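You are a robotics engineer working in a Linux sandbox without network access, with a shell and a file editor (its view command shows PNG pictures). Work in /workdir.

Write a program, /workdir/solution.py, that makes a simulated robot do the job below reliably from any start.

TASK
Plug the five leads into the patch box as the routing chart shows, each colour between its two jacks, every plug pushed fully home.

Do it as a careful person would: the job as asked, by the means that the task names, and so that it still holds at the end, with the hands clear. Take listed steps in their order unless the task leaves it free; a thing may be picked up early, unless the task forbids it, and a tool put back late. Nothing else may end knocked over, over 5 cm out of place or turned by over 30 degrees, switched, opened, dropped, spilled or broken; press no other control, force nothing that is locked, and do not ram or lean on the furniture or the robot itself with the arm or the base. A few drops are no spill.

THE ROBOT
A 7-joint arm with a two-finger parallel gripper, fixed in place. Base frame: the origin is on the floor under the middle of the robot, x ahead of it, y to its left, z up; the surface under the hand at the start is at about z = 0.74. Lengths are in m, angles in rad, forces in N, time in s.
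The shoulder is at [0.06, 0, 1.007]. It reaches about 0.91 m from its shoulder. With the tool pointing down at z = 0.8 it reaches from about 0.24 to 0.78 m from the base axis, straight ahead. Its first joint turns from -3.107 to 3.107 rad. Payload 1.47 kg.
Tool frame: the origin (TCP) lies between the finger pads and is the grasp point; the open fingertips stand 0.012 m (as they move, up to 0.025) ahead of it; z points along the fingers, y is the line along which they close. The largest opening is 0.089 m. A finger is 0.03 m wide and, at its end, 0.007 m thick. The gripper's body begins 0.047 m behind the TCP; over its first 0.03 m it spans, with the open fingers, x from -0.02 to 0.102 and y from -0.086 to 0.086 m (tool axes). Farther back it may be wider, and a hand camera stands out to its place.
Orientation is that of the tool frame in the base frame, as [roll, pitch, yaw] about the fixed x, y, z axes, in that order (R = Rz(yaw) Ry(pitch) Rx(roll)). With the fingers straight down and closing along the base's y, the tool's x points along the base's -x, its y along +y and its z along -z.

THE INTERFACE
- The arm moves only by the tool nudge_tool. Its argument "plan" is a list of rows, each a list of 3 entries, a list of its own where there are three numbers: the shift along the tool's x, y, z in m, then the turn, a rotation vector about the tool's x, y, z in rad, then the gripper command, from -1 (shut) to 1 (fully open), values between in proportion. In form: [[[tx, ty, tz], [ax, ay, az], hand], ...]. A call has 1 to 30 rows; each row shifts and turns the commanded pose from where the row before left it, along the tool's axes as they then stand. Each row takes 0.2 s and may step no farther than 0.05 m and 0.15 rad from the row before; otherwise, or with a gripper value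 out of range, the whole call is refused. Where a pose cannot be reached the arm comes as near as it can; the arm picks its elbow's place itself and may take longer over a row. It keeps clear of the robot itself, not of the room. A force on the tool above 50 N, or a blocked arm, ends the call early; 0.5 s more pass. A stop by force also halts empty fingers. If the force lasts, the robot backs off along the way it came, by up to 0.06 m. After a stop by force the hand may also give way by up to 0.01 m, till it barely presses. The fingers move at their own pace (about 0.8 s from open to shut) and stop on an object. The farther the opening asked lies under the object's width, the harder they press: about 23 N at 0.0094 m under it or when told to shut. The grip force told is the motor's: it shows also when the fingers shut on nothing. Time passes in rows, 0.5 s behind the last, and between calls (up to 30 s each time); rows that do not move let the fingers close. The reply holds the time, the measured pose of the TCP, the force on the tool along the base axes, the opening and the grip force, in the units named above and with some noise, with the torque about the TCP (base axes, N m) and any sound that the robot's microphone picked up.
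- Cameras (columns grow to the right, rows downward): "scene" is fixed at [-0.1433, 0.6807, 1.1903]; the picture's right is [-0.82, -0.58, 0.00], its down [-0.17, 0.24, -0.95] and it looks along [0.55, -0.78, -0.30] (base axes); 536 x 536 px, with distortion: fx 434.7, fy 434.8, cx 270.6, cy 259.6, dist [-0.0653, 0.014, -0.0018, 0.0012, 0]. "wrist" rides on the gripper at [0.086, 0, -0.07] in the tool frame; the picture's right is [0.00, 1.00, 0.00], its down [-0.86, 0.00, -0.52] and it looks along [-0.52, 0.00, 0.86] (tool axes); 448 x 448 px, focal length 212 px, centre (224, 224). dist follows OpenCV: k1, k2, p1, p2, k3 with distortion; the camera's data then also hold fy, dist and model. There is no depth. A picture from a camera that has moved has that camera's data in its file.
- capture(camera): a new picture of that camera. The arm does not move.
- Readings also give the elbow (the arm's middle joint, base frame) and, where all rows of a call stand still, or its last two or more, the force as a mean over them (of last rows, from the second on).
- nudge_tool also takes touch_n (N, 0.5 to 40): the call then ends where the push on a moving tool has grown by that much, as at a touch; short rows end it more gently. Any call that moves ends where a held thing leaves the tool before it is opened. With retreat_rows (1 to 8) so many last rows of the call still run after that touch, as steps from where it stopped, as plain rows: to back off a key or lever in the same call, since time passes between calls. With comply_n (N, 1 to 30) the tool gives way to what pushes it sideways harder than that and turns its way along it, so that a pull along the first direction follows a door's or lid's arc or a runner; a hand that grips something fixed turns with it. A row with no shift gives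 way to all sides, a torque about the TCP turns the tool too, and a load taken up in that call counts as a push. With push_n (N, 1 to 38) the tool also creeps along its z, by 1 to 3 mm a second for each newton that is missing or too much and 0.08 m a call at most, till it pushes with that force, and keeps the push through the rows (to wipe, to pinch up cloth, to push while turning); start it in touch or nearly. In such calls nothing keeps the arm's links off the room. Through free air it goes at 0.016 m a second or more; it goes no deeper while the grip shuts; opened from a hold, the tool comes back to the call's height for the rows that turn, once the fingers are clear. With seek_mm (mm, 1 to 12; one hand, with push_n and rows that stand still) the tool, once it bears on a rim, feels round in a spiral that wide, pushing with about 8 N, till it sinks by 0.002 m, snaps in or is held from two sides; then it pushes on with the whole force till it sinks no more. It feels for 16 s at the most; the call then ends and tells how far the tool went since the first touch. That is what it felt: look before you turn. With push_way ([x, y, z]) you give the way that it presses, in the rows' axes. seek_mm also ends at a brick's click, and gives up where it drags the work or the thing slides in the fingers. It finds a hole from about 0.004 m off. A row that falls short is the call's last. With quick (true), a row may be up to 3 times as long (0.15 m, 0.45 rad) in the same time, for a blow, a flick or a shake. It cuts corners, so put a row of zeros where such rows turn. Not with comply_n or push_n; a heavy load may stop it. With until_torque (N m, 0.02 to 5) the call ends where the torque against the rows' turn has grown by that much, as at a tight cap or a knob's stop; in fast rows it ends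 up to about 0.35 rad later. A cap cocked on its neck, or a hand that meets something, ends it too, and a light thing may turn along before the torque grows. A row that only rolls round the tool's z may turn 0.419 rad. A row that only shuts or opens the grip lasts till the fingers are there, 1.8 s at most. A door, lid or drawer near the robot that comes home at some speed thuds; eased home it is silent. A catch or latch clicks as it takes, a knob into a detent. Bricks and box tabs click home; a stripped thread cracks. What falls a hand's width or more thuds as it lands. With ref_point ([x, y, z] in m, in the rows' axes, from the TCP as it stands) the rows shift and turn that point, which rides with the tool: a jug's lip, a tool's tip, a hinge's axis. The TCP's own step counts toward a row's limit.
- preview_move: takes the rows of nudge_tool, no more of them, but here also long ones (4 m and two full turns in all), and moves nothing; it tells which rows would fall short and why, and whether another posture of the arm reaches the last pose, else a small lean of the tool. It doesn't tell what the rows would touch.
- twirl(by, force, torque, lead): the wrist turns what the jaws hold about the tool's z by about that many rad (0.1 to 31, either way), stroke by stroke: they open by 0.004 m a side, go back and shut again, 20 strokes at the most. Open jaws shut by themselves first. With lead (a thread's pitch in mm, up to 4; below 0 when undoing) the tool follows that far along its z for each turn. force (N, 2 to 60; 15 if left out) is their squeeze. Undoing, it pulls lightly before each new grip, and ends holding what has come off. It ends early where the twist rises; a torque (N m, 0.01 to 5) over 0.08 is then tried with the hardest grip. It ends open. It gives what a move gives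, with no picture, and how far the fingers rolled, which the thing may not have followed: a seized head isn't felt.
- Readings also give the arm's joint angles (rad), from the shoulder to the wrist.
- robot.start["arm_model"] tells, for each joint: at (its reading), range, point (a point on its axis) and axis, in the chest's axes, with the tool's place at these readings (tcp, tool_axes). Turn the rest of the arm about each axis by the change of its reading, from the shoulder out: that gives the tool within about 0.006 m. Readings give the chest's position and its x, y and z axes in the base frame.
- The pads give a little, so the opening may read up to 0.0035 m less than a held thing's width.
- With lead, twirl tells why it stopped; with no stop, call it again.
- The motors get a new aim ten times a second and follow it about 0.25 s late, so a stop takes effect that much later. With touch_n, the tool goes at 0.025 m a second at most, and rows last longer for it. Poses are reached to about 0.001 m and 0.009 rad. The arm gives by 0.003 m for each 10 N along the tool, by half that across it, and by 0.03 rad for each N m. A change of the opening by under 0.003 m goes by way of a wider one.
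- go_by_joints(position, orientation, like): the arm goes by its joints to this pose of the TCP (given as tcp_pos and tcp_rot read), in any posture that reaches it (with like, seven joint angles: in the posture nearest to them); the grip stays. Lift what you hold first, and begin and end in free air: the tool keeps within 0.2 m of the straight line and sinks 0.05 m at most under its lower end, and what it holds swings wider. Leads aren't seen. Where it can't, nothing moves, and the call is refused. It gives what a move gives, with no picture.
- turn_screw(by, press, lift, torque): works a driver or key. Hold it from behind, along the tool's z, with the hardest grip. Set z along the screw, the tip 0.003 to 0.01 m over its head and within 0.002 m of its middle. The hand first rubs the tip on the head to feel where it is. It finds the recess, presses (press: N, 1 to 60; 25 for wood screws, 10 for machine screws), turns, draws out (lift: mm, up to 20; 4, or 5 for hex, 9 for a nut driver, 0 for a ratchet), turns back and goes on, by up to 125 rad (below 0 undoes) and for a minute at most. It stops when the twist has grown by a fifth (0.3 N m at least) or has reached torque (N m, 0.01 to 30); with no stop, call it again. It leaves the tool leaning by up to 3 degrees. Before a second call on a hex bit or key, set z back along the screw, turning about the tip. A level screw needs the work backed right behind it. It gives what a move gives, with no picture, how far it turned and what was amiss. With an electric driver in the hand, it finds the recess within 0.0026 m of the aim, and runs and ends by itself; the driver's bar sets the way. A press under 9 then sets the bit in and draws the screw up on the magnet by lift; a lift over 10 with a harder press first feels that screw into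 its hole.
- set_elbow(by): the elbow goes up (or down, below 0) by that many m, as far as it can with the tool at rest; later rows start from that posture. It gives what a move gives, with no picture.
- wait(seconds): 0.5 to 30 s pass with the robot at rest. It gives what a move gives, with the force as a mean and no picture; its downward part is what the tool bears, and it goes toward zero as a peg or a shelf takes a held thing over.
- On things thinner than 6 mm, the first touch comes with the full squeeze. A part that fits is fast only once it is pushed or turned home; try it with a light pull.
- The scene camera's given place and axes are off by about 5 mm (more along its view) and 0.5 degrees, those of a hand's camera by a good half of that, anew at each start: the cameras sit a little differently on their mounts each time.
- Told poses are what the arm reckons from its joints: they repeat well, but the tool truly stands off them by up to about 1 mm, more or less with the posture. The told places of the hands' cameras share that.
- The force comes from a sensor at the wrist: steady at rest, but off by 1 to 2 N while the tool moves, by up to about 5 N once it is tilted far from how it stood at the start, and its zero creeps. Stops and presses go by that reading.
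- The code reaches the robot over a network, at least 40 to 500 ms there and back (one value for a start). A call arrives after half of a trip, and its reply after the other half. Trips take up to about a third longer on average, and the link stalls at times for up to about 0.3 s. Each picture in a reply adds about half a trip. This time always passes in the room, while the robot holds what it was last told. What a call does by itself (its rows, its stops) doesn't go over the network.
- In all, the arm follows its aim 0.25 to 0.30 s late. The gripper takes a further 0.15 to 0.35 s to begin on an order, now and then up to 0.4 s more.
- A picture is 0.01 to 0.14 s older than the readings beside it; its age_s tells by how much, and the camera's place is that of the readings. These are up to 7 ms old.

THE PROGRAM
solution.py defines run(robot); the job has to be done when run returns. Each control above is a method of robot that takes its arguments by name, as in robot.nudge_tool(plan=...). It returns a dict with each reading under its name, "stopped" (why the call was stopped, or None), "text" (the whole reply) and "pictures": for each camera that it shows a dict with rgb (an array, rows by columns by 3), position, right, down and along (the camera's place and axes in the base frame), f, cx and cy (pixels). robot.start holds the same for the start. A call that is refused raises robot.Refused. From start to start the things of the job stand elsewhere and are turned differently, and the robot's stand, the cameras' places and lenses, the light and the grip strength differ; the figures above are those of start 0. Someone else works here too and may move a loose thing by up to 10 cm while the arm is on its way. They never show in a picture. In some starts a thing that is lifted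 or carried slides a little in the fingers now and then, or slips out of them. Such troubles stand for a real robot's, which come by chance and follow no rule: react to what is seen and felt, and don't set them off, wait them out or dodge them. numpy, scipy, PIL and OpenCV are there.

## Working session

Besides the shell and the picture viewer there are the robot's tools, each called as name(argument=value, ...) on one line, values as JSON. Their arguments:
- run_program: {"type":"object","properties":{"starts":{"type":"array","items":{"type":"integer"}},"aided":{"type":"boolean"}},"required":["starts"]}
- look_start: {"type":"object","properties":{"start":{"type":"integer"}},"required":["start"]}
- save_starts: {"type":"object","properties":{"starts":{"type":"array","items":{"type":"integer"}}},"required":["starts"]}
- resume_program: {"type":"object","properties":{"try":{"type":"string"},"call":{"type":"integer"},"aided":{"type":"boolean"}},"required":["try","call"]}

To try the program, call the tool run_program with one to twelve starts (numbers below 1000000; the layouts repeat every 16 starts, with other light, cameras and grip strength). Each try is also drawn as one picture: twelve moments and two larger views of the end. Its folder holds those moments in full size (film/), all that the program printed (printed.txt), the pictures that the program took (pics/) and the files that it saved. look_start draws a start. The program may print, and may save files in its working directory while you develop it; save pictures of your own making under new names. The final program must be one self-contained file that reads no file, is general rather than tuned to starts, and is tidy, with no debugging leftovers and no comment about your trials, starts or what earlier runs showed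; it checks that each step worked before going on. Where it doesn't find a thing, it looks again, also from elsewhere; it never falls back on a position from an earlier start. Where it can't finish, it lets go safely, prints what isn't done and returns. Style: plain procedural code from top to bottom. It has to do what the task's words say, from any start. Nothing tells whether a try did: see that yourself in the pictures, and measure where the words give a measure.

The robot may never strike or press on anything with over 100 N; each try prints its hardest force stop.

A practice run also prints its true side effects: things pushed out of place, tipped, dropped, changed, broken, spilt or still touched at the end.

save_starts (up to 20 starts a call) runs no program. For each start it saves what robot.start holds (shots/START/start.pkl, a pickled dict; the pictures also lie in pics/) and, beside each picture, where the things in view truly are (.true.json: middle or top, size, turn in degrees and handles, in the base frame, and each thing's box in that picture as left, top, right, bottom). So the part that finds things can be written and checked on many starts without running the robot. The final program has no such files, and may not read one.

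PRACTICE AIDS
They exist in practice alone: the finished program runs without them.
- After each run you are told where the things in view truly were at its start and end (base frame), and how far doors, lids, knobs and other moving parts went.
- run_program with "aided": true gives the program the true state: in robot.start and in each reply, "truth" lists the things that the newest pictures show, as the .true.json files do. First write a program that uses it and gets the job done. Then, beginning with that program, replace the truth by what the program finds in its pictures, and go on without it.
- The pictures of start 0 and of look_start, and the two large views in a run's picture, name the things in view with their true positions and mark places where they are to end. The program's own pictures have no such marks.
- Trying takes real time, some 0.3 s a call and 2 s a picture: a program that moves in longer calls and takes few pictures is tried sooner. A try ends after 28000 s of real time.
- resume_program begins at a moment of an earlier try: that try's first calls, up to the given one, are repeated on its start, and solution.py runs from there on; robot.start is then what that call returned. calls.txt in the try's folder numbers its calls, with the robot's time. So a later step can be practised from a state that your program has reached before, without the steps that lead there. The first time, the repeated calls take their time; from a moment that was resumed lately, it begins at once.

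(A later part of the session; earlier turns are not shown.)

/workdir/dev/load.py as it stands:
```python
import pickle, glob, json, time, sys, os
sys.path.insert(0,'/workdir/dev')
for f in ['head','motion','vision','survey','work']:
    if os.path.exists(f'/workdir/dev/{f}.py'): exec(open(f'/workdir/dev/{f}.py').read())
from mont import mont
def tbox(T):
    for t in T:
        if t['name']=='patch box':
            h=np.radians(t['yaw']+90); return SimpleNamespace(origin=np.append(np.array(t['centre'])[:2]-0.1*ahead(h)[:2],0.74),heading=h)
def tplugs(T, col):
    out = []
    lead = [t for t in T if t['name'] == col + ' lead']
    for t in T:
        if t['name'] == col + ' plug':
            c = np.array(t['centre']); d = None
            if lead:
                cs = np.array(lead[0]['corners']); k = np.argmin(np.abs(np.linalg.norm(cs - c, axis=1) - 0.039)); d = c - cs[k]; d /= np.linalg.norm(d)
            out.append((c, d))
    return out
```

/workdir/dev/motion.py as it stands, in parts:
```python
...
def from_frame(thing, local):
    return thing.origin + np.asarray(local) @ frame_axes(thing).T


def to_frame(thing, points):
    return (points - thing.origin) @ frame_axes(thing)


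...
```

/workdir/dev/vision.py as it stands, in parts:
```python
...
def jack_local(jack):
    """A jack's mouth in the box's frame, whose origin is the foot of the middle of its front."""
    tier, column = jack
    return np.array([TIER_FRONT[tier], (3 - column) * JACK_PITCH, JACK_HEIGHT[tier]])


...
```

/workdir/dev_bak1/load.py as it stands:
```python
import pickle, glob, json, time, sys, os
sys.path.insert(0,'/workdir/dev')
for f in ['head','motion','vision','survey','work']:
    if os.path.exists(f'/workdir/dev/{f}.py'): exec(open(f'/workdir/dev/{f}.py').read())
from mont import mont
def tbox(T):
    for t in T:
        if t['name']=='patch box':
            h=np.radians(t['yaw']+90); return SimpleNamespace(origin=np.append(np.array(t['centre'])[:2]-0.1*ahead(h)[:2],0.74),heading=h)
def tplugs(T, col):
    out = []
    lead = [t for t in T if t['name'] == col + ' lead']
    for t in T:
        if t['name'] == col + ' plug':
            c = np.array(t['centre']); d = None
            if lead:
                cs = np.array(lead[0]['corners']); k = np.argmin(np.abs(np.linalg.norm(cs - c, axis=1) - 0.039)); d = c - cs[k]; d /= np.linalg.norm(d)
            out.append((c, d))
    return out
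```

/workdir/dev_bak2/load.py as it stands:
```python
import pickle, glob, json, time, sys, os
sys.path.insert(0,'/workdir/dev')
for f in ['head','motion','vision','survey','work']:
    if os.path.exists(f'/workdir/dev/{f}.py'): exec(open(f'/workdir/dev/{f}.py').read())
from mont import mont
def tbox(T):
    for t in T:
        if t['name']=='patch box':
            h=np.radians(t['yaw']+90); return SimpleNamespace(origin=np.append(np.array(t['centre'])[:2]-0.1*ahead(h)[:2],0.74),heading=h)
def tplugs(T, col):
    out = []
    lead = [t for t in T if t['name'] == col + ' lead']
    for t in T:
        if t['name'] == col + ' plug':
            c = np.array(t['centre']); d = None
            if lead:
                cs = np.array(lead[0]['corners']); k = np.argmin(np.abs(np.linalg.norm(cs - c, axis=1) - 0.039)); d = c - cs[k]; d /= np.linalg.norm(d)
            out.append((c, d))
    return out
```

```bash
cd /workdir && python3 dev/brief.py 024_start291; python3 dev/brief.py 024_start294; cat dev/show.py; python3 dev/show.py 024_start292 55 92 | cut -c1-220
```

```text
== 024_start291 end 1200s c510 p118 seeks 7 All five leads are plugged in.
 table 0.7399
38s c27 p9 red,(0,1) take0.94 spot[-0.14,0.28] r0.090 box10+0 h-2/-1 push1 15.7 p2(3.5 s0 9N) p2(-0.1 s1 11N) p2(-0.3 s1 18N) seat-1.0
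143s c66 p16 orange,(0,0) take0.92 spot[-0.09,-0.05] r0.089 box8+1 h-2/0 push1 23.2 seek 3.7 p2(3.6 s0 12N) p2(2.1 s0 13N) p2(-0.9 s1 13N) p2(-1.8 s1 15N) p2(-1.8 s1 17N) seat-1.0
264s c109 p23 orange,(1,1) take0.94 box9+2 h0/0 push1 12.1 p2(1.8 s0 10N) p2(-0.5 s1 12N) p2(-0.6 s1 17N) seat-1.5
327s c139 p30 blue,(0,2) take0.86 spot[-0.03,-0.26] r0.042 box8+2 h-4/-0 push1 10.9 p2(2.5 s0 9N) p2(-0.5 s1 13N) p2(-0.5 s1 18N) seat-1.0
430s c176 p37 red,(1,3) EFFORT1 take0.95 box8+4 h-3/-0 push1 16.6 seek -0.2 p2(-0.3 s0 14N) p2(-1.1 s1 15N) p2(-2.0 s1 17N) seat-1.5
541s c220 p50 blue,(1,0) take0.87 box4+5 h-1/-1 push1 28.8 seek 10.3 p2(2.8 s0 11N) p2(-0.1 s1 12N) p2(-0.2 s1 16N) p2(-0.4 s1 20N) seat-1.5
616s c254 p57 yellow,(0,5) take0.93 spot[0.16,-0.32] r0.062 box3+5 h-3/-1 push1 16.8 seek 1.3 p2(1.2 s1 8N) p2(-0.4 s1 15N) p2(-0.5 s1 16N) seat-1.0
724s c292 p64 green,(0,4) take0.96 spot[-0.01,-0.27] r0.058 box3+6 h-3/-0 push1 11.5 p2(2.0 s0 9N) p2(-0.6 s1 14N) p2(-0.8 s1 19N) seat-1.0
827s c329 p71 yellow,(1,6) take0.92 box3+3 h0/-0 push1 17.5 seek 0.7 p2(0.5 s0 10N) p2(-1.2 s1 13N) p2(-1.9 s1 16N) seat-1.0
902s c361 p78 green,(1,2) take0.95 box3+9 h-0/-1 push1 27.9 seek 4.1 p2(2.3 s0 12N) p2(-0.6 s1 11N) p2(-0.9 s1 17N) seat-2.5
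975s c394 p85 inspect,(9,9) seatNONE seat-0.5 seat-1.5 seat-1.5 seat-0.5 seat-1.0 seat-2.0 seat-1.0 seat-1.5 seat3.5
      c423 p96 REPUSH gap=0.0035 push1 3.8 p2(3.2 s0 12N) p2(2.8 s0 18N) p2(2.6 s0 20N) p2(2.1 s0 21N)
      c429 p96 NOSNAP jack=(0, 5)
      c430 p96 sound what=: pop spot[0.14,-0.32] r0.119
      c430 p96 PUTDOWN pose=[0.475, -0.18, 0.7464, -0.9425, 0.0] seat-1.0
1068s c441 p97 yellow,(0,5)
      c448 p99 CLEAR shares=((red, 0.0006), (orange, 0.0000), (green, 0.0047), (blue, 0.0000)) take0.91 box2+8 h-4/-1 push1 25.9 seek 6.5 p2(2.1 s1 12N) p2(0.8 s1 17N) seat-1.0
1158s c478 p105 inspect,(9,9) seatNONE seatNONE seat-0.5 seat-1.0 seat-1.5 seat-1.0 seat-1.0 seat-1.5 seat-1.0 seat-1.0 seat-0.5 seat-1.0
== 024_start294 end 1266s c508 p117 seeks 7 All five leads are plugged in.
 table 0.7403
39s c24 p9 orange,(0,0) take0.96 spot[-0.09,0.34] r0.070 box9+0 h0/-0 push1 11.2 p2(2.4 s0 9N) p2(-0.7 s1 11N) p2(-0.9 s1 18N) seat-1.0
158s c62 p16 red,(0,1) take0.94 spot[0.0,0.28] r0.071 box9+1 h0/0 push1 15.8 p2(3.5 s0 11N) p2(-0.1 s1 11N) p2(-0.9 s1 17N) seat-1.0
272s c100 p23 orange,(1,1) EFFORT1 take0.96 box6+2 h0/0 push1 27.7 seek 5.7 p2(2.3 s0 13N) p2(0.2 s1 14N) p2(-0.8 s1 16N) p2(-1.1 s1 19N) seat-1.0
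377s c147 p36 blue,(0,2) take0.89 spot[-0.09,-0.15] r0.090 box8+2 h-1/-1 push1 29.0 seek 9.3 p2(2.2 s0 10N) p2(0.3 s1 13N) p2(-0.0 s1 17N) seat-1.5
484s c187 p43 red,(1,3) take0.86 GRIP a10.5 w21.8
      c202 p46 FAILED step=(red, (1, 3))
515s c202 p46 red,(1,3) take0.86 GRIP a10.2 w21.1
      c218 p49 FAILED step=(red, (1, 3))
543s c218 p49 red,(1,3) EFFORT1 EFFORT2
      c243 p59 FAILED step=(red, (1, 3))
594s c243 p59 red,(1,3)
      c248 p60 UNPLUG jack=(0, 1)
      c253 p60 sound what=: pop spot[-0.1,0.33] r0.057 box8+2 h0/-1 push1 29.2 seek 2.6 p2(2.4 s0 12N) p2(0.0 s1 13N) p2(-0.3 s1 18N) seat-1.5
714s c281 p64 red,(1,3) take0.93 box8+4 h0/-0 push1 12.0 p2(1.0 s1 9N) p2(-0.1 s1 18N) seat-1.5
784s c309 p71 blue,(1,0) take0.92 box2+4 h-3/-0 push1 27.7 seek 5.5 p2(2.4 s0 12N) p2(-0.6 s1 13N) p2(-1.2 s1 17N) seat-2.0
861s c341 p78 yellow,(0,5) take0.94 spot[-0.07,-0.3] r0.053 box4+6 h1/-0 push1 10.6 p2(1.4 s0 9N) p2(-0.8 s1 16N) seat-0.5
971s c380 p85 green,(0,4) take0.96 spot[0.08,-0.31] r0.105 box4+5 h-1/-0 push1 28.3 seek 9.5 p2(2.6 s0 11N) p2(-0.8 s1 12N) p2(-1.1 s1 18N) seat-1.5
1087s c420 p92 yellow,(1,6) take0.95 box3+3 h-2/-0 push1 27.2 seek 7.3 p2(1.4 s0 12N) p2(-0.7 s1 15N) p2(-0.8 s1 17N) seat-1.0
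1158s c451 p99 green,(1,2) take0.97 box2+9 h-2/-0 push1 27.5 seek 9.8 p2(0.7 s0 12N) p2(-0.8 s1 16N) p2(-0.9 s1 18N) seat-2.0
1232s c483 p106 inspect,(9,9) seat-0.5 seat-1.5 seat-1.0 seat-0.5 seat-1.0 seat-2.0 seat-1.0 seat-1.5 seat0.0 seat-0.5
import pickle,sys,numpy as np
L,job=pickle.load(open(f'/workdir/runs/{sys.argv[1]}/log.pkl','rb'))
a,b=int(sys.argv[2]),int(sys.argv[3])
for e in L:
    if e['kind']=='move' and a<=e['call']<=b:
        r=e['reading']; t=r['text']
        print(e['call'],'t%.0f'%r['time'],'n',e['rows'],e['opts'] or '','p',r['tcp_pos'],'r',r['tcp_rot'],'F',r['ft_force'],'w',r['gripper_width'],'j7',r['joint angles'][6],(r['stopped'] or '')[:40], t.partition('heard')[2][:20].strip())
    if e['kind']=='pic' and a<=e['call']<=b: print(e['call'],'pic',e['n'],e['by'])
55 t132 n 1 {'touch_n': 30} p [0.3794, 0.3283, 0.7869] r [-3.117, -0.045, 3.126] F [-17.0, -2.8, 5.0] w 0.0127 j7 -2.564  
56 t133 n 1  p [0.3794, 0.3282, 0.7869] r [-3.117, -0.045, 3.126] F [0.4, 0.8, -2.8] w 0.0127 j7 -2.56  
57 t134 n 1  p [0.3794, 0.3282, 0.7878] r [-3.117, -0.045, 3.126] F [0.2, 0.0, -0.3] w 0.0217 j7 -2.559  
58 t136 n 3  p [0.3797, 0.3279, 0.8073] r [-3.117, -0.045, 3.126] F [0.6, 0.0, -0.1] w 0.0217 j7 -2.525  
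59 t137 n 3  p [0.3791, 0.3272, 0.868] r [-3.117, -0.045, 3.127] F [0.9, 0.1, -0.1] w 0.0217 j7 -2.431  
60 t139 n 3  p [0.3764, 0.3297, 0.865] r [-3.138, -0.004, 3.117] F [0.1, 0.4, 0.3] w 0.0217 j7 -2.382  
61 pic 16 look_at_jack
62 t147 n 30  p [0.4019, 0.1914, 1.0794] r [3.141, 0.002, -0.967] F [0.6, -0.1, 0.0] w 0.0217 j7 1.6  
63 t151 n 12  p [0.3986, 0.1451, 1.1573] r [3.138, -0.002, -2.434] F [0.1, 0.2, 0.1] w 0.0217 j7 2.922  
64 t152 n 3  p [0.3963, 0.1446, 1.1607] r [-3.136, -0.003, -2.443] F [0.7, 0.1, -0.2] w 0.0217 j7 2.936  
65 pic 17 look_over_box
66 t157 n 11  p [0.3121, -0.1008, 0.8972] r [-3.141, 0.002, -1.531] F [0.3, 0.0, 0.5] w 0.0217 j7 1.756  
67 pic 18 look_down_at
68 t159 n 4  p [0.3142, -0.1331, 0.8168] r [3.141, 0.0, -1.522] F [0.5, -0.2, 0.2] w 0.0217 j7 1.714  
69 pic 19 take_plug
70 t161 n 4  p [0.3135, -0.1321, 0.7869] r [-3.142, 0.0, -1.513] F [0.7, 0.2, -0.4] w 0.0217 j7 1.73  
71 t162 n 3  p [0.3149, -0.1326, 0.7861] r [-3.14, 0.0, -1.513] F [0.5, -0.1, -0.3] w 0.0217 j7 1.731  
72 t166 n 13 {'touch_n': 4} p [0.315, -0.1323, 0.7667] r [-3.142, 0.0, -1.513] F [0.8, 0.2, 0.0] w 0.0217 j7 1.761  
73 t167 n 1  p [0.3156, -0.1336, 0.7667] r [-3.14, -0.002, -1.513] F [0.4, 0.2, -0.3] w 0.0127 j7 1.759  
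74 pic 20 do_step
75 t174 n 5 {'touch_n': 7} p [0.3152, -0.1327, 0.8962] r [-3.14, 0.0, -1.513] F [0.6, 0.2, -0.6] w 0.0127 j7 1.653  
76 t190 n 30 {'touch_n': 7} p [0.4024, -0.1457, 1.2818] r [2.951, 0.523, 1.977] F [0.1, 0.2, -1.0] w 0.0127 j7 -1.67  
77 t193 n 4 {'touch_n': 7} p [0.4099, -0.1463, 1.3165] r [3.14, 0.602, 2.339] F [0.8, 0.0, -0.7] w 0.0127 j7 -2.026  
78 t194 n 3 {'touch_n': 7} p [0.4106, -0.1471, 1.3148] r [3.14, 0.602, 2.348] F [0.2, 0.6, -0.5] w 0.0127 j7 -2.032  
79 t201 n 30  p [0.4566, 0.3246, 1.3136] r [3.113, 0.438, -2.864] F [0.7, 0.1, -0.5] w 0.0127 j7 -2.403  
80 t203 n 16  p [0.3856, 0.432, 1.3144] r [3.098, 0.497, -2.627] F [0.4, 0.1, -0.1] w 0.0127 j7 -2.48  
81 t204 n 10  p [0.3824, 0.4353, 1.3151] r [3.1, 0.506, -2.62] F [0.7, 0.2, -0.6] w 0.0127 j7 -2.48  
82 t205 n 10  p [0.379, 0.4394, 1.3159] r [3.098, 0.508, -2.611] F [0.2, -0.4, -0.1] w 0.0127 j7 -2.477  
83 t207 n 17  p [0.3402, 0.4795, 1.3007] r [3.098, 0.546, -2.514] F [0.4, -0.2, -0.3] w 0.0127 j7 -2.498  
84 t209 n 12  p [0.3273, 0.4917, 1.2958] r [3.1, 0.559, -2.484] F [0.5, -0.3, -0.7] w 0.0127 j7 -2.491  
85 t210 n 10  p [0.3151, 0.501, 1.2929] r [3.101, 0.571, -2.456] F [-0.2, -0.1, 0.0] w 0.0127 j7 -2.456  
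86 t217 n 30  p [0.2976, 0.5166, 1.2774] r [3.114, 0.579, -2.416] F [0.4, -0.5, -0.2] w 0.0127 j7 -2.438  
87 t224 n 30  p [0.2776, 0.5316, 1.2607] r [3.128, 0.597, -2.374] F [0.8, 0.0, -0.3] w 0.0127 j7 -2.419  
88 t231 n 30  p [0.2601, 0.5456, 1.2467] r [3.138, 0.606, -2.335] F [0.6, -0.1, 0.0] w 0.0127 j7 -2.438  
89 t233 n 7  p [0.2581, 0.5436, 1.2414] r [-3.138, 0.595, -2.321] F [0.3, 0.2, 0.1] w 0.0127 j7 -2.464  
90 t235 n 4  p [0.2585, 0.543, 1.2429] r [-3.136, 0.604, -2.312] F [0.2, 0.2, 0.1] w 0.0127 j7 -2.477  
91 t237 n 10  p [0.3016, 0.4532, 1.1555] r [-3.138, 0.606, -2.454] F [0.6, 0.4, -0.4] w 0.0127 j7 -2.155  
92 t251 n 13 {'touch_n': 7} p [0.3352, 0.2826, 0.8946] r [-3.141, 0.005, 3.128] F [0.5, 0.2, -0.7] w 0.0127 j7 -1.772  
```

```bash
cd /workdir && cat > dev/joints.py <<'EOF'
import pickle,sys,numpy as np
L,job=pickle.load(open(f'/workdir/runs/{sys.argv[1]}/log.pkl','rb'))
a,b=int(sys.argv[2]),int(sys.argv[3])
for e in L:
    if e['kind']=='move' and a<=e['call']<=b:
        r=e['reading']
        print(e['call'],'n',e['rows'],'p',r['tcp_pos'],'j',r['joint angles'],'el',r['elbow'])
    if e['kind']=='pic' and a<=e['call']<=b: print(e['call'],'pic',e['n'],e['by'])
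EOF
python3 dev/joints.py 024_start292 28 95; cat dev/pics.py
```

```text
28 pic 11 look_down_at
29 n 4 p [0.2776, -0.0317, 0.8166] j [-0.199, -0.67, 0.072, 3.089, 0.073, 0.723, 1.669] el [-0.0768, 0.0311, 1.269]
30 pic 12 take_plug
31 n 4 p [0.2774, -0.0315, 0.7869] j [-0.199, -0.515, 0.08, 3.117, 0.084, 0.541, 1.674] el [-0.036, 0.024, 1.288]
32 n 13 p [0.2777, -0.0317, 0.7667] j [-0.199, -0.386, 0.084, 3.122, 0.089, 0.405, 1.67] el [0.0001, 0.0171, 1.298]
33 n 1 p [0.2777, -0.0317, 0.7668] j [-0.199, -0.386, 0.084, 3.122, 0.089, 0.405, 1.67] el [0.0001, 0.0171, 1.298]
34 pic 13 do_step
35 n 5 p [0.2776, -0.0317, 0.8968] j [-0.199, -0.899, 0.052, 2.941, 0.051, 1.098, 1.684] el [-0.1318, 0.0419, 1.23]
36 n 30 p [0.4057, -0.0377, 1.2292] j [0.798, -0.754, -0.36, 1.984, -0.641, 1.581, -1.321] el [-0.0419, -0.1309, 1.2539]
37 n 9 p [0.4392, -0.0379, 1.3146] j [1.021, -0.627, -0.429, 1.676, -0.792, 1.688, -2.246] el [0.0089, -0.1249, 1.2721]
38 n 3 p [0.4385, -0.0384, 1.3142] j [1.021, -0.635, -0.429, 1.681, -0.792, 1.686, -2.251] el [0.0079, -0.1271, 1.271]
39 n 10 p [0.3421, 0.0768, 1.3141] j [1.15, -0.785, -0.178, 1.81, -0.677, 1.765, -2.258] el [-0.0009, -0.1599, 1.251]
40 n 3 p [0.343, 0.0774, 1.3151] j [1.15, -0.78, -0.18, 1.805, -0.677, 1.763, -2.258] el [-0.001, -0.158, 1.2521]
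41 n 6 p [0.3436, 0.077, 1.2706] j [1.143, -0.876, -0.19, 1.993, -0.688, 1.684, -2.208] el [-0.011, -0.179, 1.2336]
42 n 29 p [0.3421, 0.0777, 1.2434] j [1.138, -0.932, -0.195, 2.103, -0.695, 1.639, -2.176] el [-0.016, -0.19, 1.223]
43 n 10 p [0.3572, 0.1764, 1.1556] j [1.279, -0.897, -0.291, 2.353, -0.721, 1.316, -2.159] el [0.018, -0.1939, 1.2292]
44 n 13 p [0.3328, 0.3299, 0.8947] j [1.525, -0.058, -0.639, 2.316, -0.051, 0.867, -2.203] el [0.0921, 0.024, 1.302]
45 pic 14 plug_in
46 n 4 p [0.3356, 0.33, 0.875] j [1.517, -0.002, -0.641, 2.327, -0.003, 0.82, -2.244] el [0.094, 0.0399, 1.3001]
47 n 17 p [0.3358, 0.3297, 0.7917] j [1.517, 0.229, -0.628, 2.384, 0.239, 0.588, -2.424] el [0.097, 0.1059, 1.283]
48 n 4 p [0.3359, 0.3295, 0.7858] j [1.506, 0.246, -0.616, 2.386, 0.258, 0.572, -2.438] el [0.0979, 0.1108, 1.281]
49 pic 15 plug_in
50 n 18 p [0.3506, 0.3288, 0.7855] j [1.464, 0.272, -0.602, 2.351, 0.276, 0.585, -2.475] el [0.1022, 0.1171, 1.2779]
51 n 5 p [0.3745, 0.3285, 0.7872] j [1.381, 0.325, -0.574, 2.262, 0.305, 0.661, -2.541] el [0.1139, 0.1271, 1.2711]
52 n 4 p [0.3748, 0.3285, 0.7871] j [1.372, 0.33, -0.569, 2.251, 0.307, 0.674, -2.548] el [0.1151, 0.1289, 1.2698]
53 n 2 p [0.378, 0.328, 0.7869] j [1.365, 0.337, -0.567, 2.241, 0.311, 0.679, -2.555] el [0.1159, 0.1301, 1.2691]
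54 n 2 p [0.3792, 0.3283, 0.7872] j [1.358, 0.342, -0.565, 2.234, 0.312, 0.686, -2.559] el [0.1169, 0.131, 1.2679]
55 n 1 p [0.3794, 0.3283, 0.7869] j [1.354, 0.346, -0.562, 2.229, 0.314, 0.691, -2.564] el [0.118, 0.132, 1.2679]
56 n 1 p [0.3794, 0.3282, 0.7869] j [1.353, 0.344, -0.56, 2.231, 0.312, 0.691, -2.56] el [0.1179, 0.131, 1.2679]
57 n 1 p [0.3794, 0.3282, 0.7878] j [1.353, 0.34, -0.562, 2.231, 0.309, 0.693, -2.559] el [0.1171, 0.1299, 1.2679]
58 n 3 p [0.3797, 0.3279, 0.8073] j [1.365, 0.29, -0.579, 2.227, 0.26, 0.737, -2.525] el [0.1139, 0.1169, 1.2749]
59 n 3 p [0.3791, 0.3272, 0.868] j [1.382, 0.148, -0.604, 2.185, 0.129, 0.887, -2.431] el [0.105, 0.0792, 1.2899]
60 n 3 p [0.3764, 0.3297, 0.865] j [1.398, 0.12, -0.6, 2.234, 0.094, 0.815, -2.382] el [0.103, 0.0721, 1.293]
61 pic 16 look_at_jack
62 n 30 p [0.4019, 0.1914, 1.0794] j [1.014, -0.328, -0.421, 2.019, -0.131, 1.424, 1.6] el [0.0519, -0.053, 1.2999]
63 n 12 p [0.3986, 0.1451, 1.1573] j [0.737, -0.333, -0.257, 1.815, -0.08, 1.653, 2.922] el [0.033, -0.0419, 1.3]
64 n 3 p [0.3963, 0.1446, 1.1607] j [0.735, -0.339, -0.248, 1.81, -0.087, 1.662, 2.936] el [0.032, -0.0429, 1.3]
65 pic 17 look_over_box
66 n 11 p [0.3121, -0.1008, 0.8972] j [0.536, -0.944, -0.86, 2.754, -0.712, 1.22, 1.756] el [-0.106, -0.1451, 1.2071]
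67 pic 18 look_down_at
68 n 4 p [0.3142, -0.1331, 0.8168] j [0.59, -0.749, -1.196, 2.803, -0.925, 0.916, 1.714] el [-0.0671, -0.144, 1.2349]
69 pic 19 take_plug
70 n 4 p [0.3135, -0.1321, 0.7869] j [0.67, -0.642, -1.335, 2.82, -0.988, 0.773, 1.73] el [-0.038, -0.1428, 1.2489]
71 n 3 p [0.3149, -0.1326, 0.7861] j [0.681, -0.635, -1.344, 2.817, -0.988, 0.764, 1.731] el [-0.036, -0.1429, 1.2499]
72 n 13 p [0.315, -0.1323, 0.7667] j [0.782, -0.572, -1.477, 2.815, -1.038, 0.675, 1.761] el [-0.0128, -0.146, 1.2561]
73 n 1 p [0.3156, -0.1336, 0.7667] j [0.784, -0.571, -1.48, 2.812, -1.038, 0.675, 1.759] el [-0.012, -0.146, 1.256]
74 pic 20 do_step
75 n 5 p [0.3152, -0.1327, 0.8962] j [0.506, -0.908, -0.922, 2.709, -0.738, 1.203, 1.653] el [-0.105, -0.1391, 1.2119]
76 n 30 p [0.4024, -0.1457, 1.2818] j [1.349, -0.93, -0.511, 1.738, -1.147, 2.065, -1.67] el [0.039, -0.2082, 1.2189]
77 n 4 p [0.4099, -0.1463, 1.3165] j [1.405, -0.864, -0.508, 1.623, -1.21, 2.096, -2.026] el [0.0532, -0.195, 1.232]
78 n 3 p [0.4106, -0.1471, 1.3148] j [1.405, -0.873, -0.508, 1.63, -1.21, 2.091, -2.032] el [0.053, -0.1961, 1.231]
79 n 30 p [0.4566, 0.3246, 1.3136] j [2.747, -0.421, -1.368, 1.073, -0.798, 1.773, -2.403] el [0.1811, 0.005, 1.2788]
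80 n 16 p [0.3856, 0.432, 1.3144] j [3.06, -0.312, -1.635, 1.07, -0.646, 1.616, -2.48] el [0.1568, 0.0448, 1.285]
81 n 10 p [0.3824, 0.4353, 1.3151] j [3.047, -0.307, -1.623, 1.082, -0.644, 1.602, -2.48] el [0.156, 0.0439, 1.2858]
82 n 10 p [0.379, 0.4394, 1.3159] j [3.079, -0.316, -1.632, 1.07, -0.656, 1.611, -2.477] el [0.1569, 0.0461, 1.2851]
83 n 17 p [0.3402, 0.4795, 1.3007] j [3.065, -0.237, -1.653, 1.192, -0.557, 1.461, -2.498] el [0.1369, 0.0469, 1.2912]
84 n 12 p [0.3273, 0.4917, 1.2958] j [3.065, -0.232, -1.632, 1.223, -0.559, 1.428, -2.491] el [0.1352, 0.047, 1.291]
85 n 10 p [0.3151, 0.501, 1.2929] j [3.06, -0.272, -1.555, 1.246, -0.627, 1.424, -2.456] el [0.142, 0.0461, 1.289]
86 n 30 p [0.2976, 0.5166, 1.2774] j [3.06, -0.269, -1.536, 1.307, -0.634, 1.372, -2.438] el [0.1399, 0.0462, 1.29]
87 n 30 p [0.2776, 0.5316, 1.2607] j [3.049, -0.248, -1.518, 1.381, -0.63, 1.302, -2.419] el [0.134, 0.0461, 1.2919]
88 n 30 p [0.2601, 0.5456, 1.2467] j [3.079, -0.19, -1.581, 1.431, -0.569, 1.229, -2.438] el [0.1189, 0.0491, 1.2951]
89 n 7 p [0.2581, 0.5436, 1.2414] j [3.039, -0.161, -1.569, 1.452, -0.525, 1.211, -2.464] el [0.1119, 0.0468, 1.2959]
90 n 4 p [0.2585, 0.543, 1.2429] j [2.983, -0.155, -1.52, 1.463, -0.52, 1.197, -2.477] el [0.11, 0.045, 1.2969]
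91 n 10 p [0.3016, 0.4532, 1.1555] j [2.372, -0.515, -0.901, 1.955, -0.894, 1.161, -2.155] el [0.1719, -0.0511, 1.278]
92 n 13 p [0.3352, 0.2826, 0.8946] j [2.197, -0.642, -1.293, 2.386, -0.717, 1.08, -1.772] el [0.1971, -0.1029, 1.2498]
93 n 3 p [0.333, 0.2823, 0.8956] j [2.194, -0.648, -1.288, 2.384, -0.705, 1.086, -1.768] el [0.197, -0.1049, 1.2491]
94 pic 21 plug_in
95 n 4 p [0.3348, 0.2824, 0.8757] j [2.238, -0.637, -1.363, 2.405, -0.737, 1.031, -1.759] el [0.203, -0.0988, 1.2492]
exec(open('/workdir/dev/load.py').read())
L,job=pickle.load(open(f'/workdir/runs/{sys.argv[1]}/log.pkl','rb'))
cols=int(sys.argv[2]); scale=float(sys.argv[3]); ns=[int(a) for a in sys.argv[4:]]
P={e['n']:e for e in L if e['kind']=='pic'}
ims=[]
for n in ns:
    im=np.ascontiguousarray(P[n]['pic']['rgb'][:340,:,::-1]); im=np.clip(im*(170/np.percentile(im,97)),0,255).astype(np.uint8)
    cv2.putText(im,'%d %s'%(n,P[n]['by']),(3,14),0,0.45,(255,255,255),1); ims.append(im)
mont(ims,'/workdir/v/p.png',cols,scale)
```

```bash
cd /workdir && cat > dev/gaphist.py <<'EOF'
exec(open('/workdir/dev/load.py').read())
L,job=pickle.load(open(f'/workdir/runs/{sys.argv[1]}/log.pkl','rb')); c=sys.argv[2]; j=job.routing[c][int(sys.argv[3])]
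P=[e for e in L if e['kind']=='pic' and e['truth']]
tb=None
for e in P:
    tb=tbox(e['truth']) or tb
    if tb is None: continue
    want=from_frame(tb,jack_local(j)-[0.0105,0,0])
    cand=[np.array(t['centre']) for t in e['truth'] if t['name']==c+' plug' and np.linalg.norm(np.array(t['centre'])-want)<0.03]
    if cand: print(e['n'],e['by'],np.round(1e3*(to_frame(tb,cand[0])-to_frame(tb,want)),1))
EOF
python3 dev/gaphist.py 024_start291 yellow 0; python3 dev/pics.py 024_start291 3 1.3 63 77 85 86 96 97
```

```text
64 look_at_jack [-0.7  0.7  0. ]
65 look_over_box [-0.7  0.7  0. ]
66 look_down_at [-0.7  0.7  0. ]
67 take_plug [-0.7  0.7  0. ]
68 do_step [-0.7  0.7  0. ]
69 plug_in [-0.7  0.7  0. ]
70 plug_in [-0.7  0.7  0. ]
71 look_at_jack [-0.7  0.7  0. ]
72 look_over_box [-0.7  0.7  0. ]
73 look_down_at [-0.7  0.7  0. ]
74 take_plug [-0.7  0.7  0. ]
75 do_step [-0.7  0.7  0. ]
76 plug_in [-0.7  0.7  0. ]
77 plug_in [-0.7  0.7  0. ]
78 look_at_jack [-0.7  0.7  0. ]
79 look_over_box [-0.7  0.7  0. ]
80 look_down_at [-0.7  0.7  0. ]
81 take_plug [-0.7  0.7  0. ]
82 do_step [-0.7  0.7  0. ]
83 plug_in [-0.7  0.7  0. ]
84 plug_in [-0.7  0.7  0. ]
85 look_at_jack [-1.7  0.6  0. ]
86 look_over_box [-1.7  0.6  0. ]
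87 look_at_jack [-1.7  0.6  0. ]
88 look_at_jack [-1.7  0.6  0. ]
89 look_at_jack [-1.7  0.6  0. ]
90 look_at_jack [-1.7  0.6  0. ]
91 look_at_jack [-1.7  0.6  0. ]
92 look_at_jack [-1.7  0.6  0. ]
93 look_at_jack [-1.7  0.6  0. ]
94 look_at_jack [-1.7  0.6  0. ]
95 look_at_jack [-1.7  0.6  0. ]
96 look_at_jack [-1.7  0.6  0. ]
105 look_at_jack [-1.6 -0.4  0. ]
106 look_over_box [-1.6 -0.4  0. ]
107 look_at_jack [-1.6 -0.4  0. ]
108 look_at_jack [-1.6 -0.4  0. ]
109 look_at_jack [-1.6 -0.4  0. ]
110 look_at_jack [-1.6 -0.4  0. ]
111 look_at_jack [-1.6 -0.4  0. ]
112 look_at_jack [-1.6 -0.4  0. ]
113 look_at_jack [-1.6 -0.4  0. ]
114 look_at_jack [-1.6 -0.4  0. ]
115 look_at_jack [-1.6 -0.4  0. ]
116 look_at_jack [-1.6 -0.4  0. ]
117 look_at_jack [-1.6 -0.4  0. ]
118 look_at_jack [-1.6 -0.4  0. ]
119 finish [-1.6 -0.4  0. ]
```

View /workdir/v/p.png

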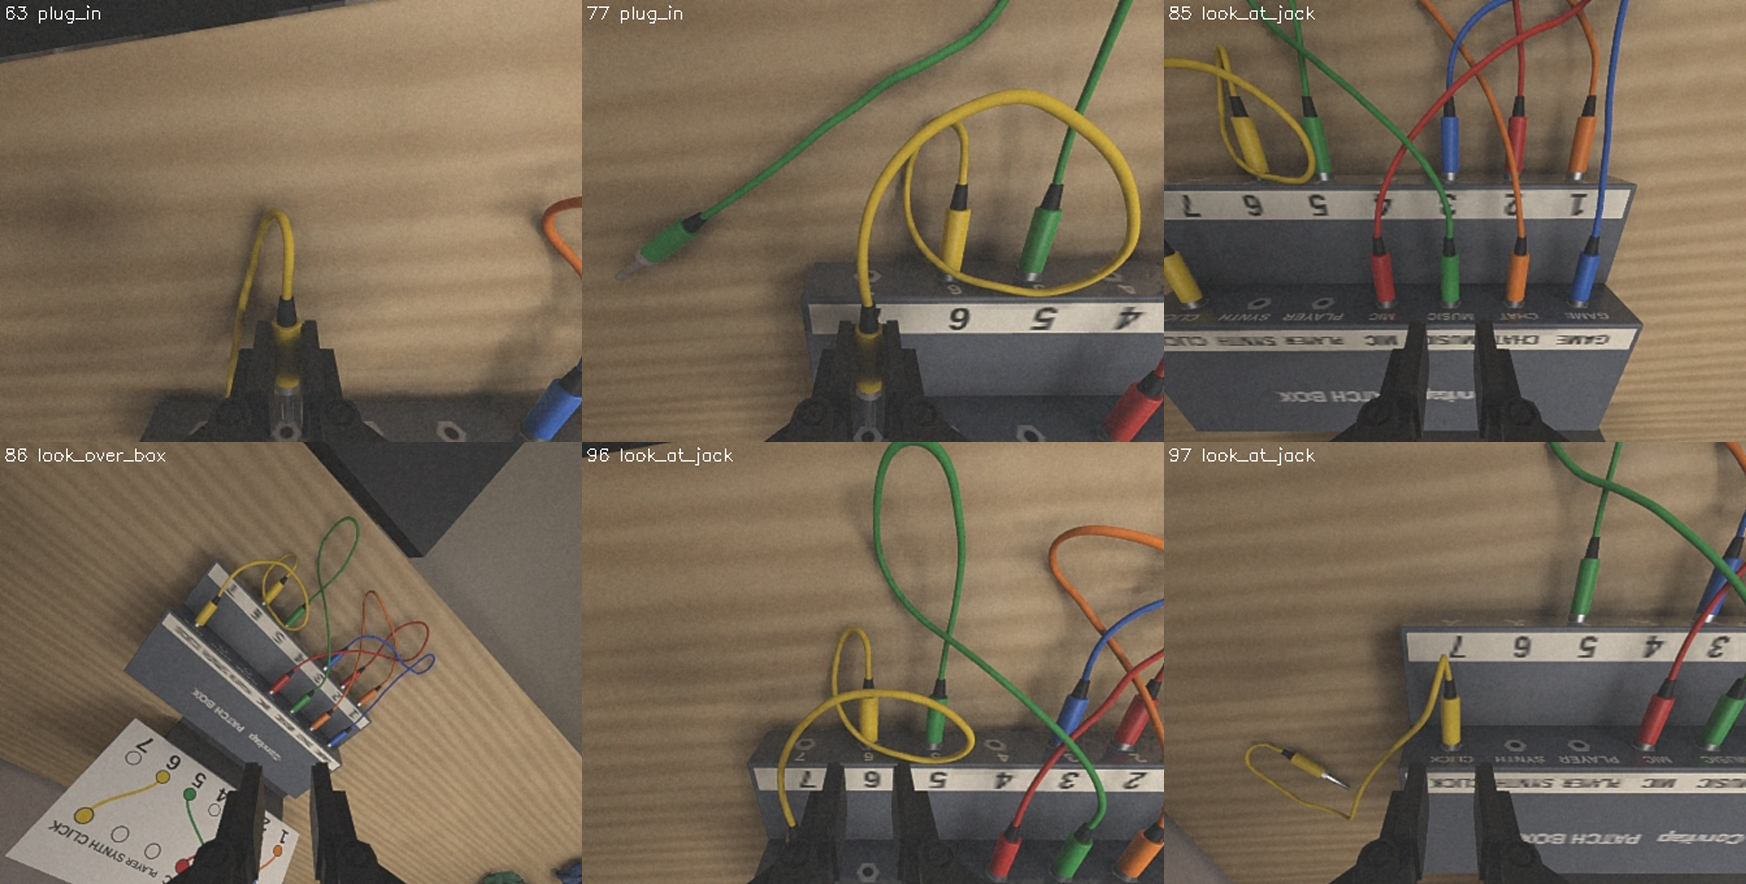

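```bash
cd /workdir && python3 dev/pics.py 024_start294 3 1.3 17 24 25 44 45 46; python3 dev/show.py 024_start294 190 202 | cut -c1-200; grep -n "take\|grip\|choose" runs/024_start294/out.txt | sed -n 13,20p
```

```text
190 pic 44 look_over_box
191 t500 n 12  p [0.3664, 0.3909, 0.896] r [-3.138, -0.004, -2.307] F [0.3, -0.3, -0.3] w 0.0218 j7 2.875  
192 pic 45 look_down_at
193 t503 n 4  p [0.3452, 0.3678, 0.8157] r [-3.14, -0.004, -2.307] F [0.3, -0.3, -0.3] w 0.0218 j7 2.786  
194 t504 n 3  p [0.346, 0.3686, 0.8172] r [-3.14, -0.003, -2.316] F [0.1, -0.4, -0.4] w 0.0218 j7 2.794  
195 pic 46 take_plug
196 t506 n 4  p [0.3465, 0.3691, 0.7868] r [-3.14, -0.003, -2.325] F [-0.1, -0.2, -0.4] w 0.0218 j7 2.742  
197 t509 n 13 {'touch_n': 4} p [0.3473, 0.3695, 0.7778] r [-3.14, -0.002, -2.325] F [0.1, -0.7, 2.1] w 0.0211 j7 2.721 stopped in row 10: the force on the tool 
198 t510 n 1  p [0.3469, 0.3693, 0.777] r [3.141, -0.002, -2.325] F [0.1, -0.4, 3.2] w 0.0211 j7 2.719  
199 t511 n 1  p [0.3466, 0.369, 0.7775] r [3.141, -0.002, -2.325] F [-0.1, -0.6, 1.9] w 0.0218 j7 2.721  
200 t512 n 1  p [0.3467, 0.3689, 0.7774] r [-3.14, -0.002, -2.325] F [-0.1, -0.6, 1.8] w 0.0218 j7 2.721  
201 t514 n 3  p [0.3471, 0.3695, 0.7967] r [3.141, -0.002, -2.325] F [0.0, -0.4, -0.4] w 0.0218 j7 2.749  
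202 t515 n 3  p [0.3471, 0.3689, 0.8571] r [3.142, 0.0, -2.325] F [0.1, -0.3, -0.6] w 0.0218 j7 2.838  
48:  402s c160 p39 grip above=0.0000 width=0.0128
61:  500s c192 p45 choose effort=0 known=[0.3476, 0.3696, 0.7468, 0.8298, 0.0] plugs=((0.4969, [0.3476, 0.3701, 0.7468, 0.8268, 0.0]))
62:  504s c195 p46 take colour=red first=[0.3476, 0.3701, 0.7468, 0.8268, 0.0] free=[0.3474, 0.37, 0.7474, 0.8213, 0.0282] free_score=0.8507 flat=[0.3477, 0.3704, 0.7468, 0.8197, 0.0] flat_score=0.8591
63:  511s c199 p46 grip above=0.0105 width=0.0218
67:  530s c209 p48 choose effort=0 known=[0.3476, 0.3701, 0.7468, 0.8268, 0.0] plugs=((0.7895, [0.3477, 0.3697, 0.7468, 0.822, 0.0]))
68:  532s c211 p49 take colour=red first=[0.3477, 0.3697, 0.7468, 0.822, 0.0] free=[0.3478, 0.3699, 0.7463, 0.8244, 0.0475] free_score=0.8558 flat=[0.3477, 0.37, 0.7468, 0.8248, 0.0] flat_score=0.8620
69:  539s c215 p49 grip above=0.0102 width=0.0211
73:  557s c225 p51 choose effort=0 known=[0.3477, 0.3697, 0.7468, 0.822, 0.0] plugs=((1.0849, [0.3483, 0.3701, 0.7468, 0.8291, 0.0]))
```

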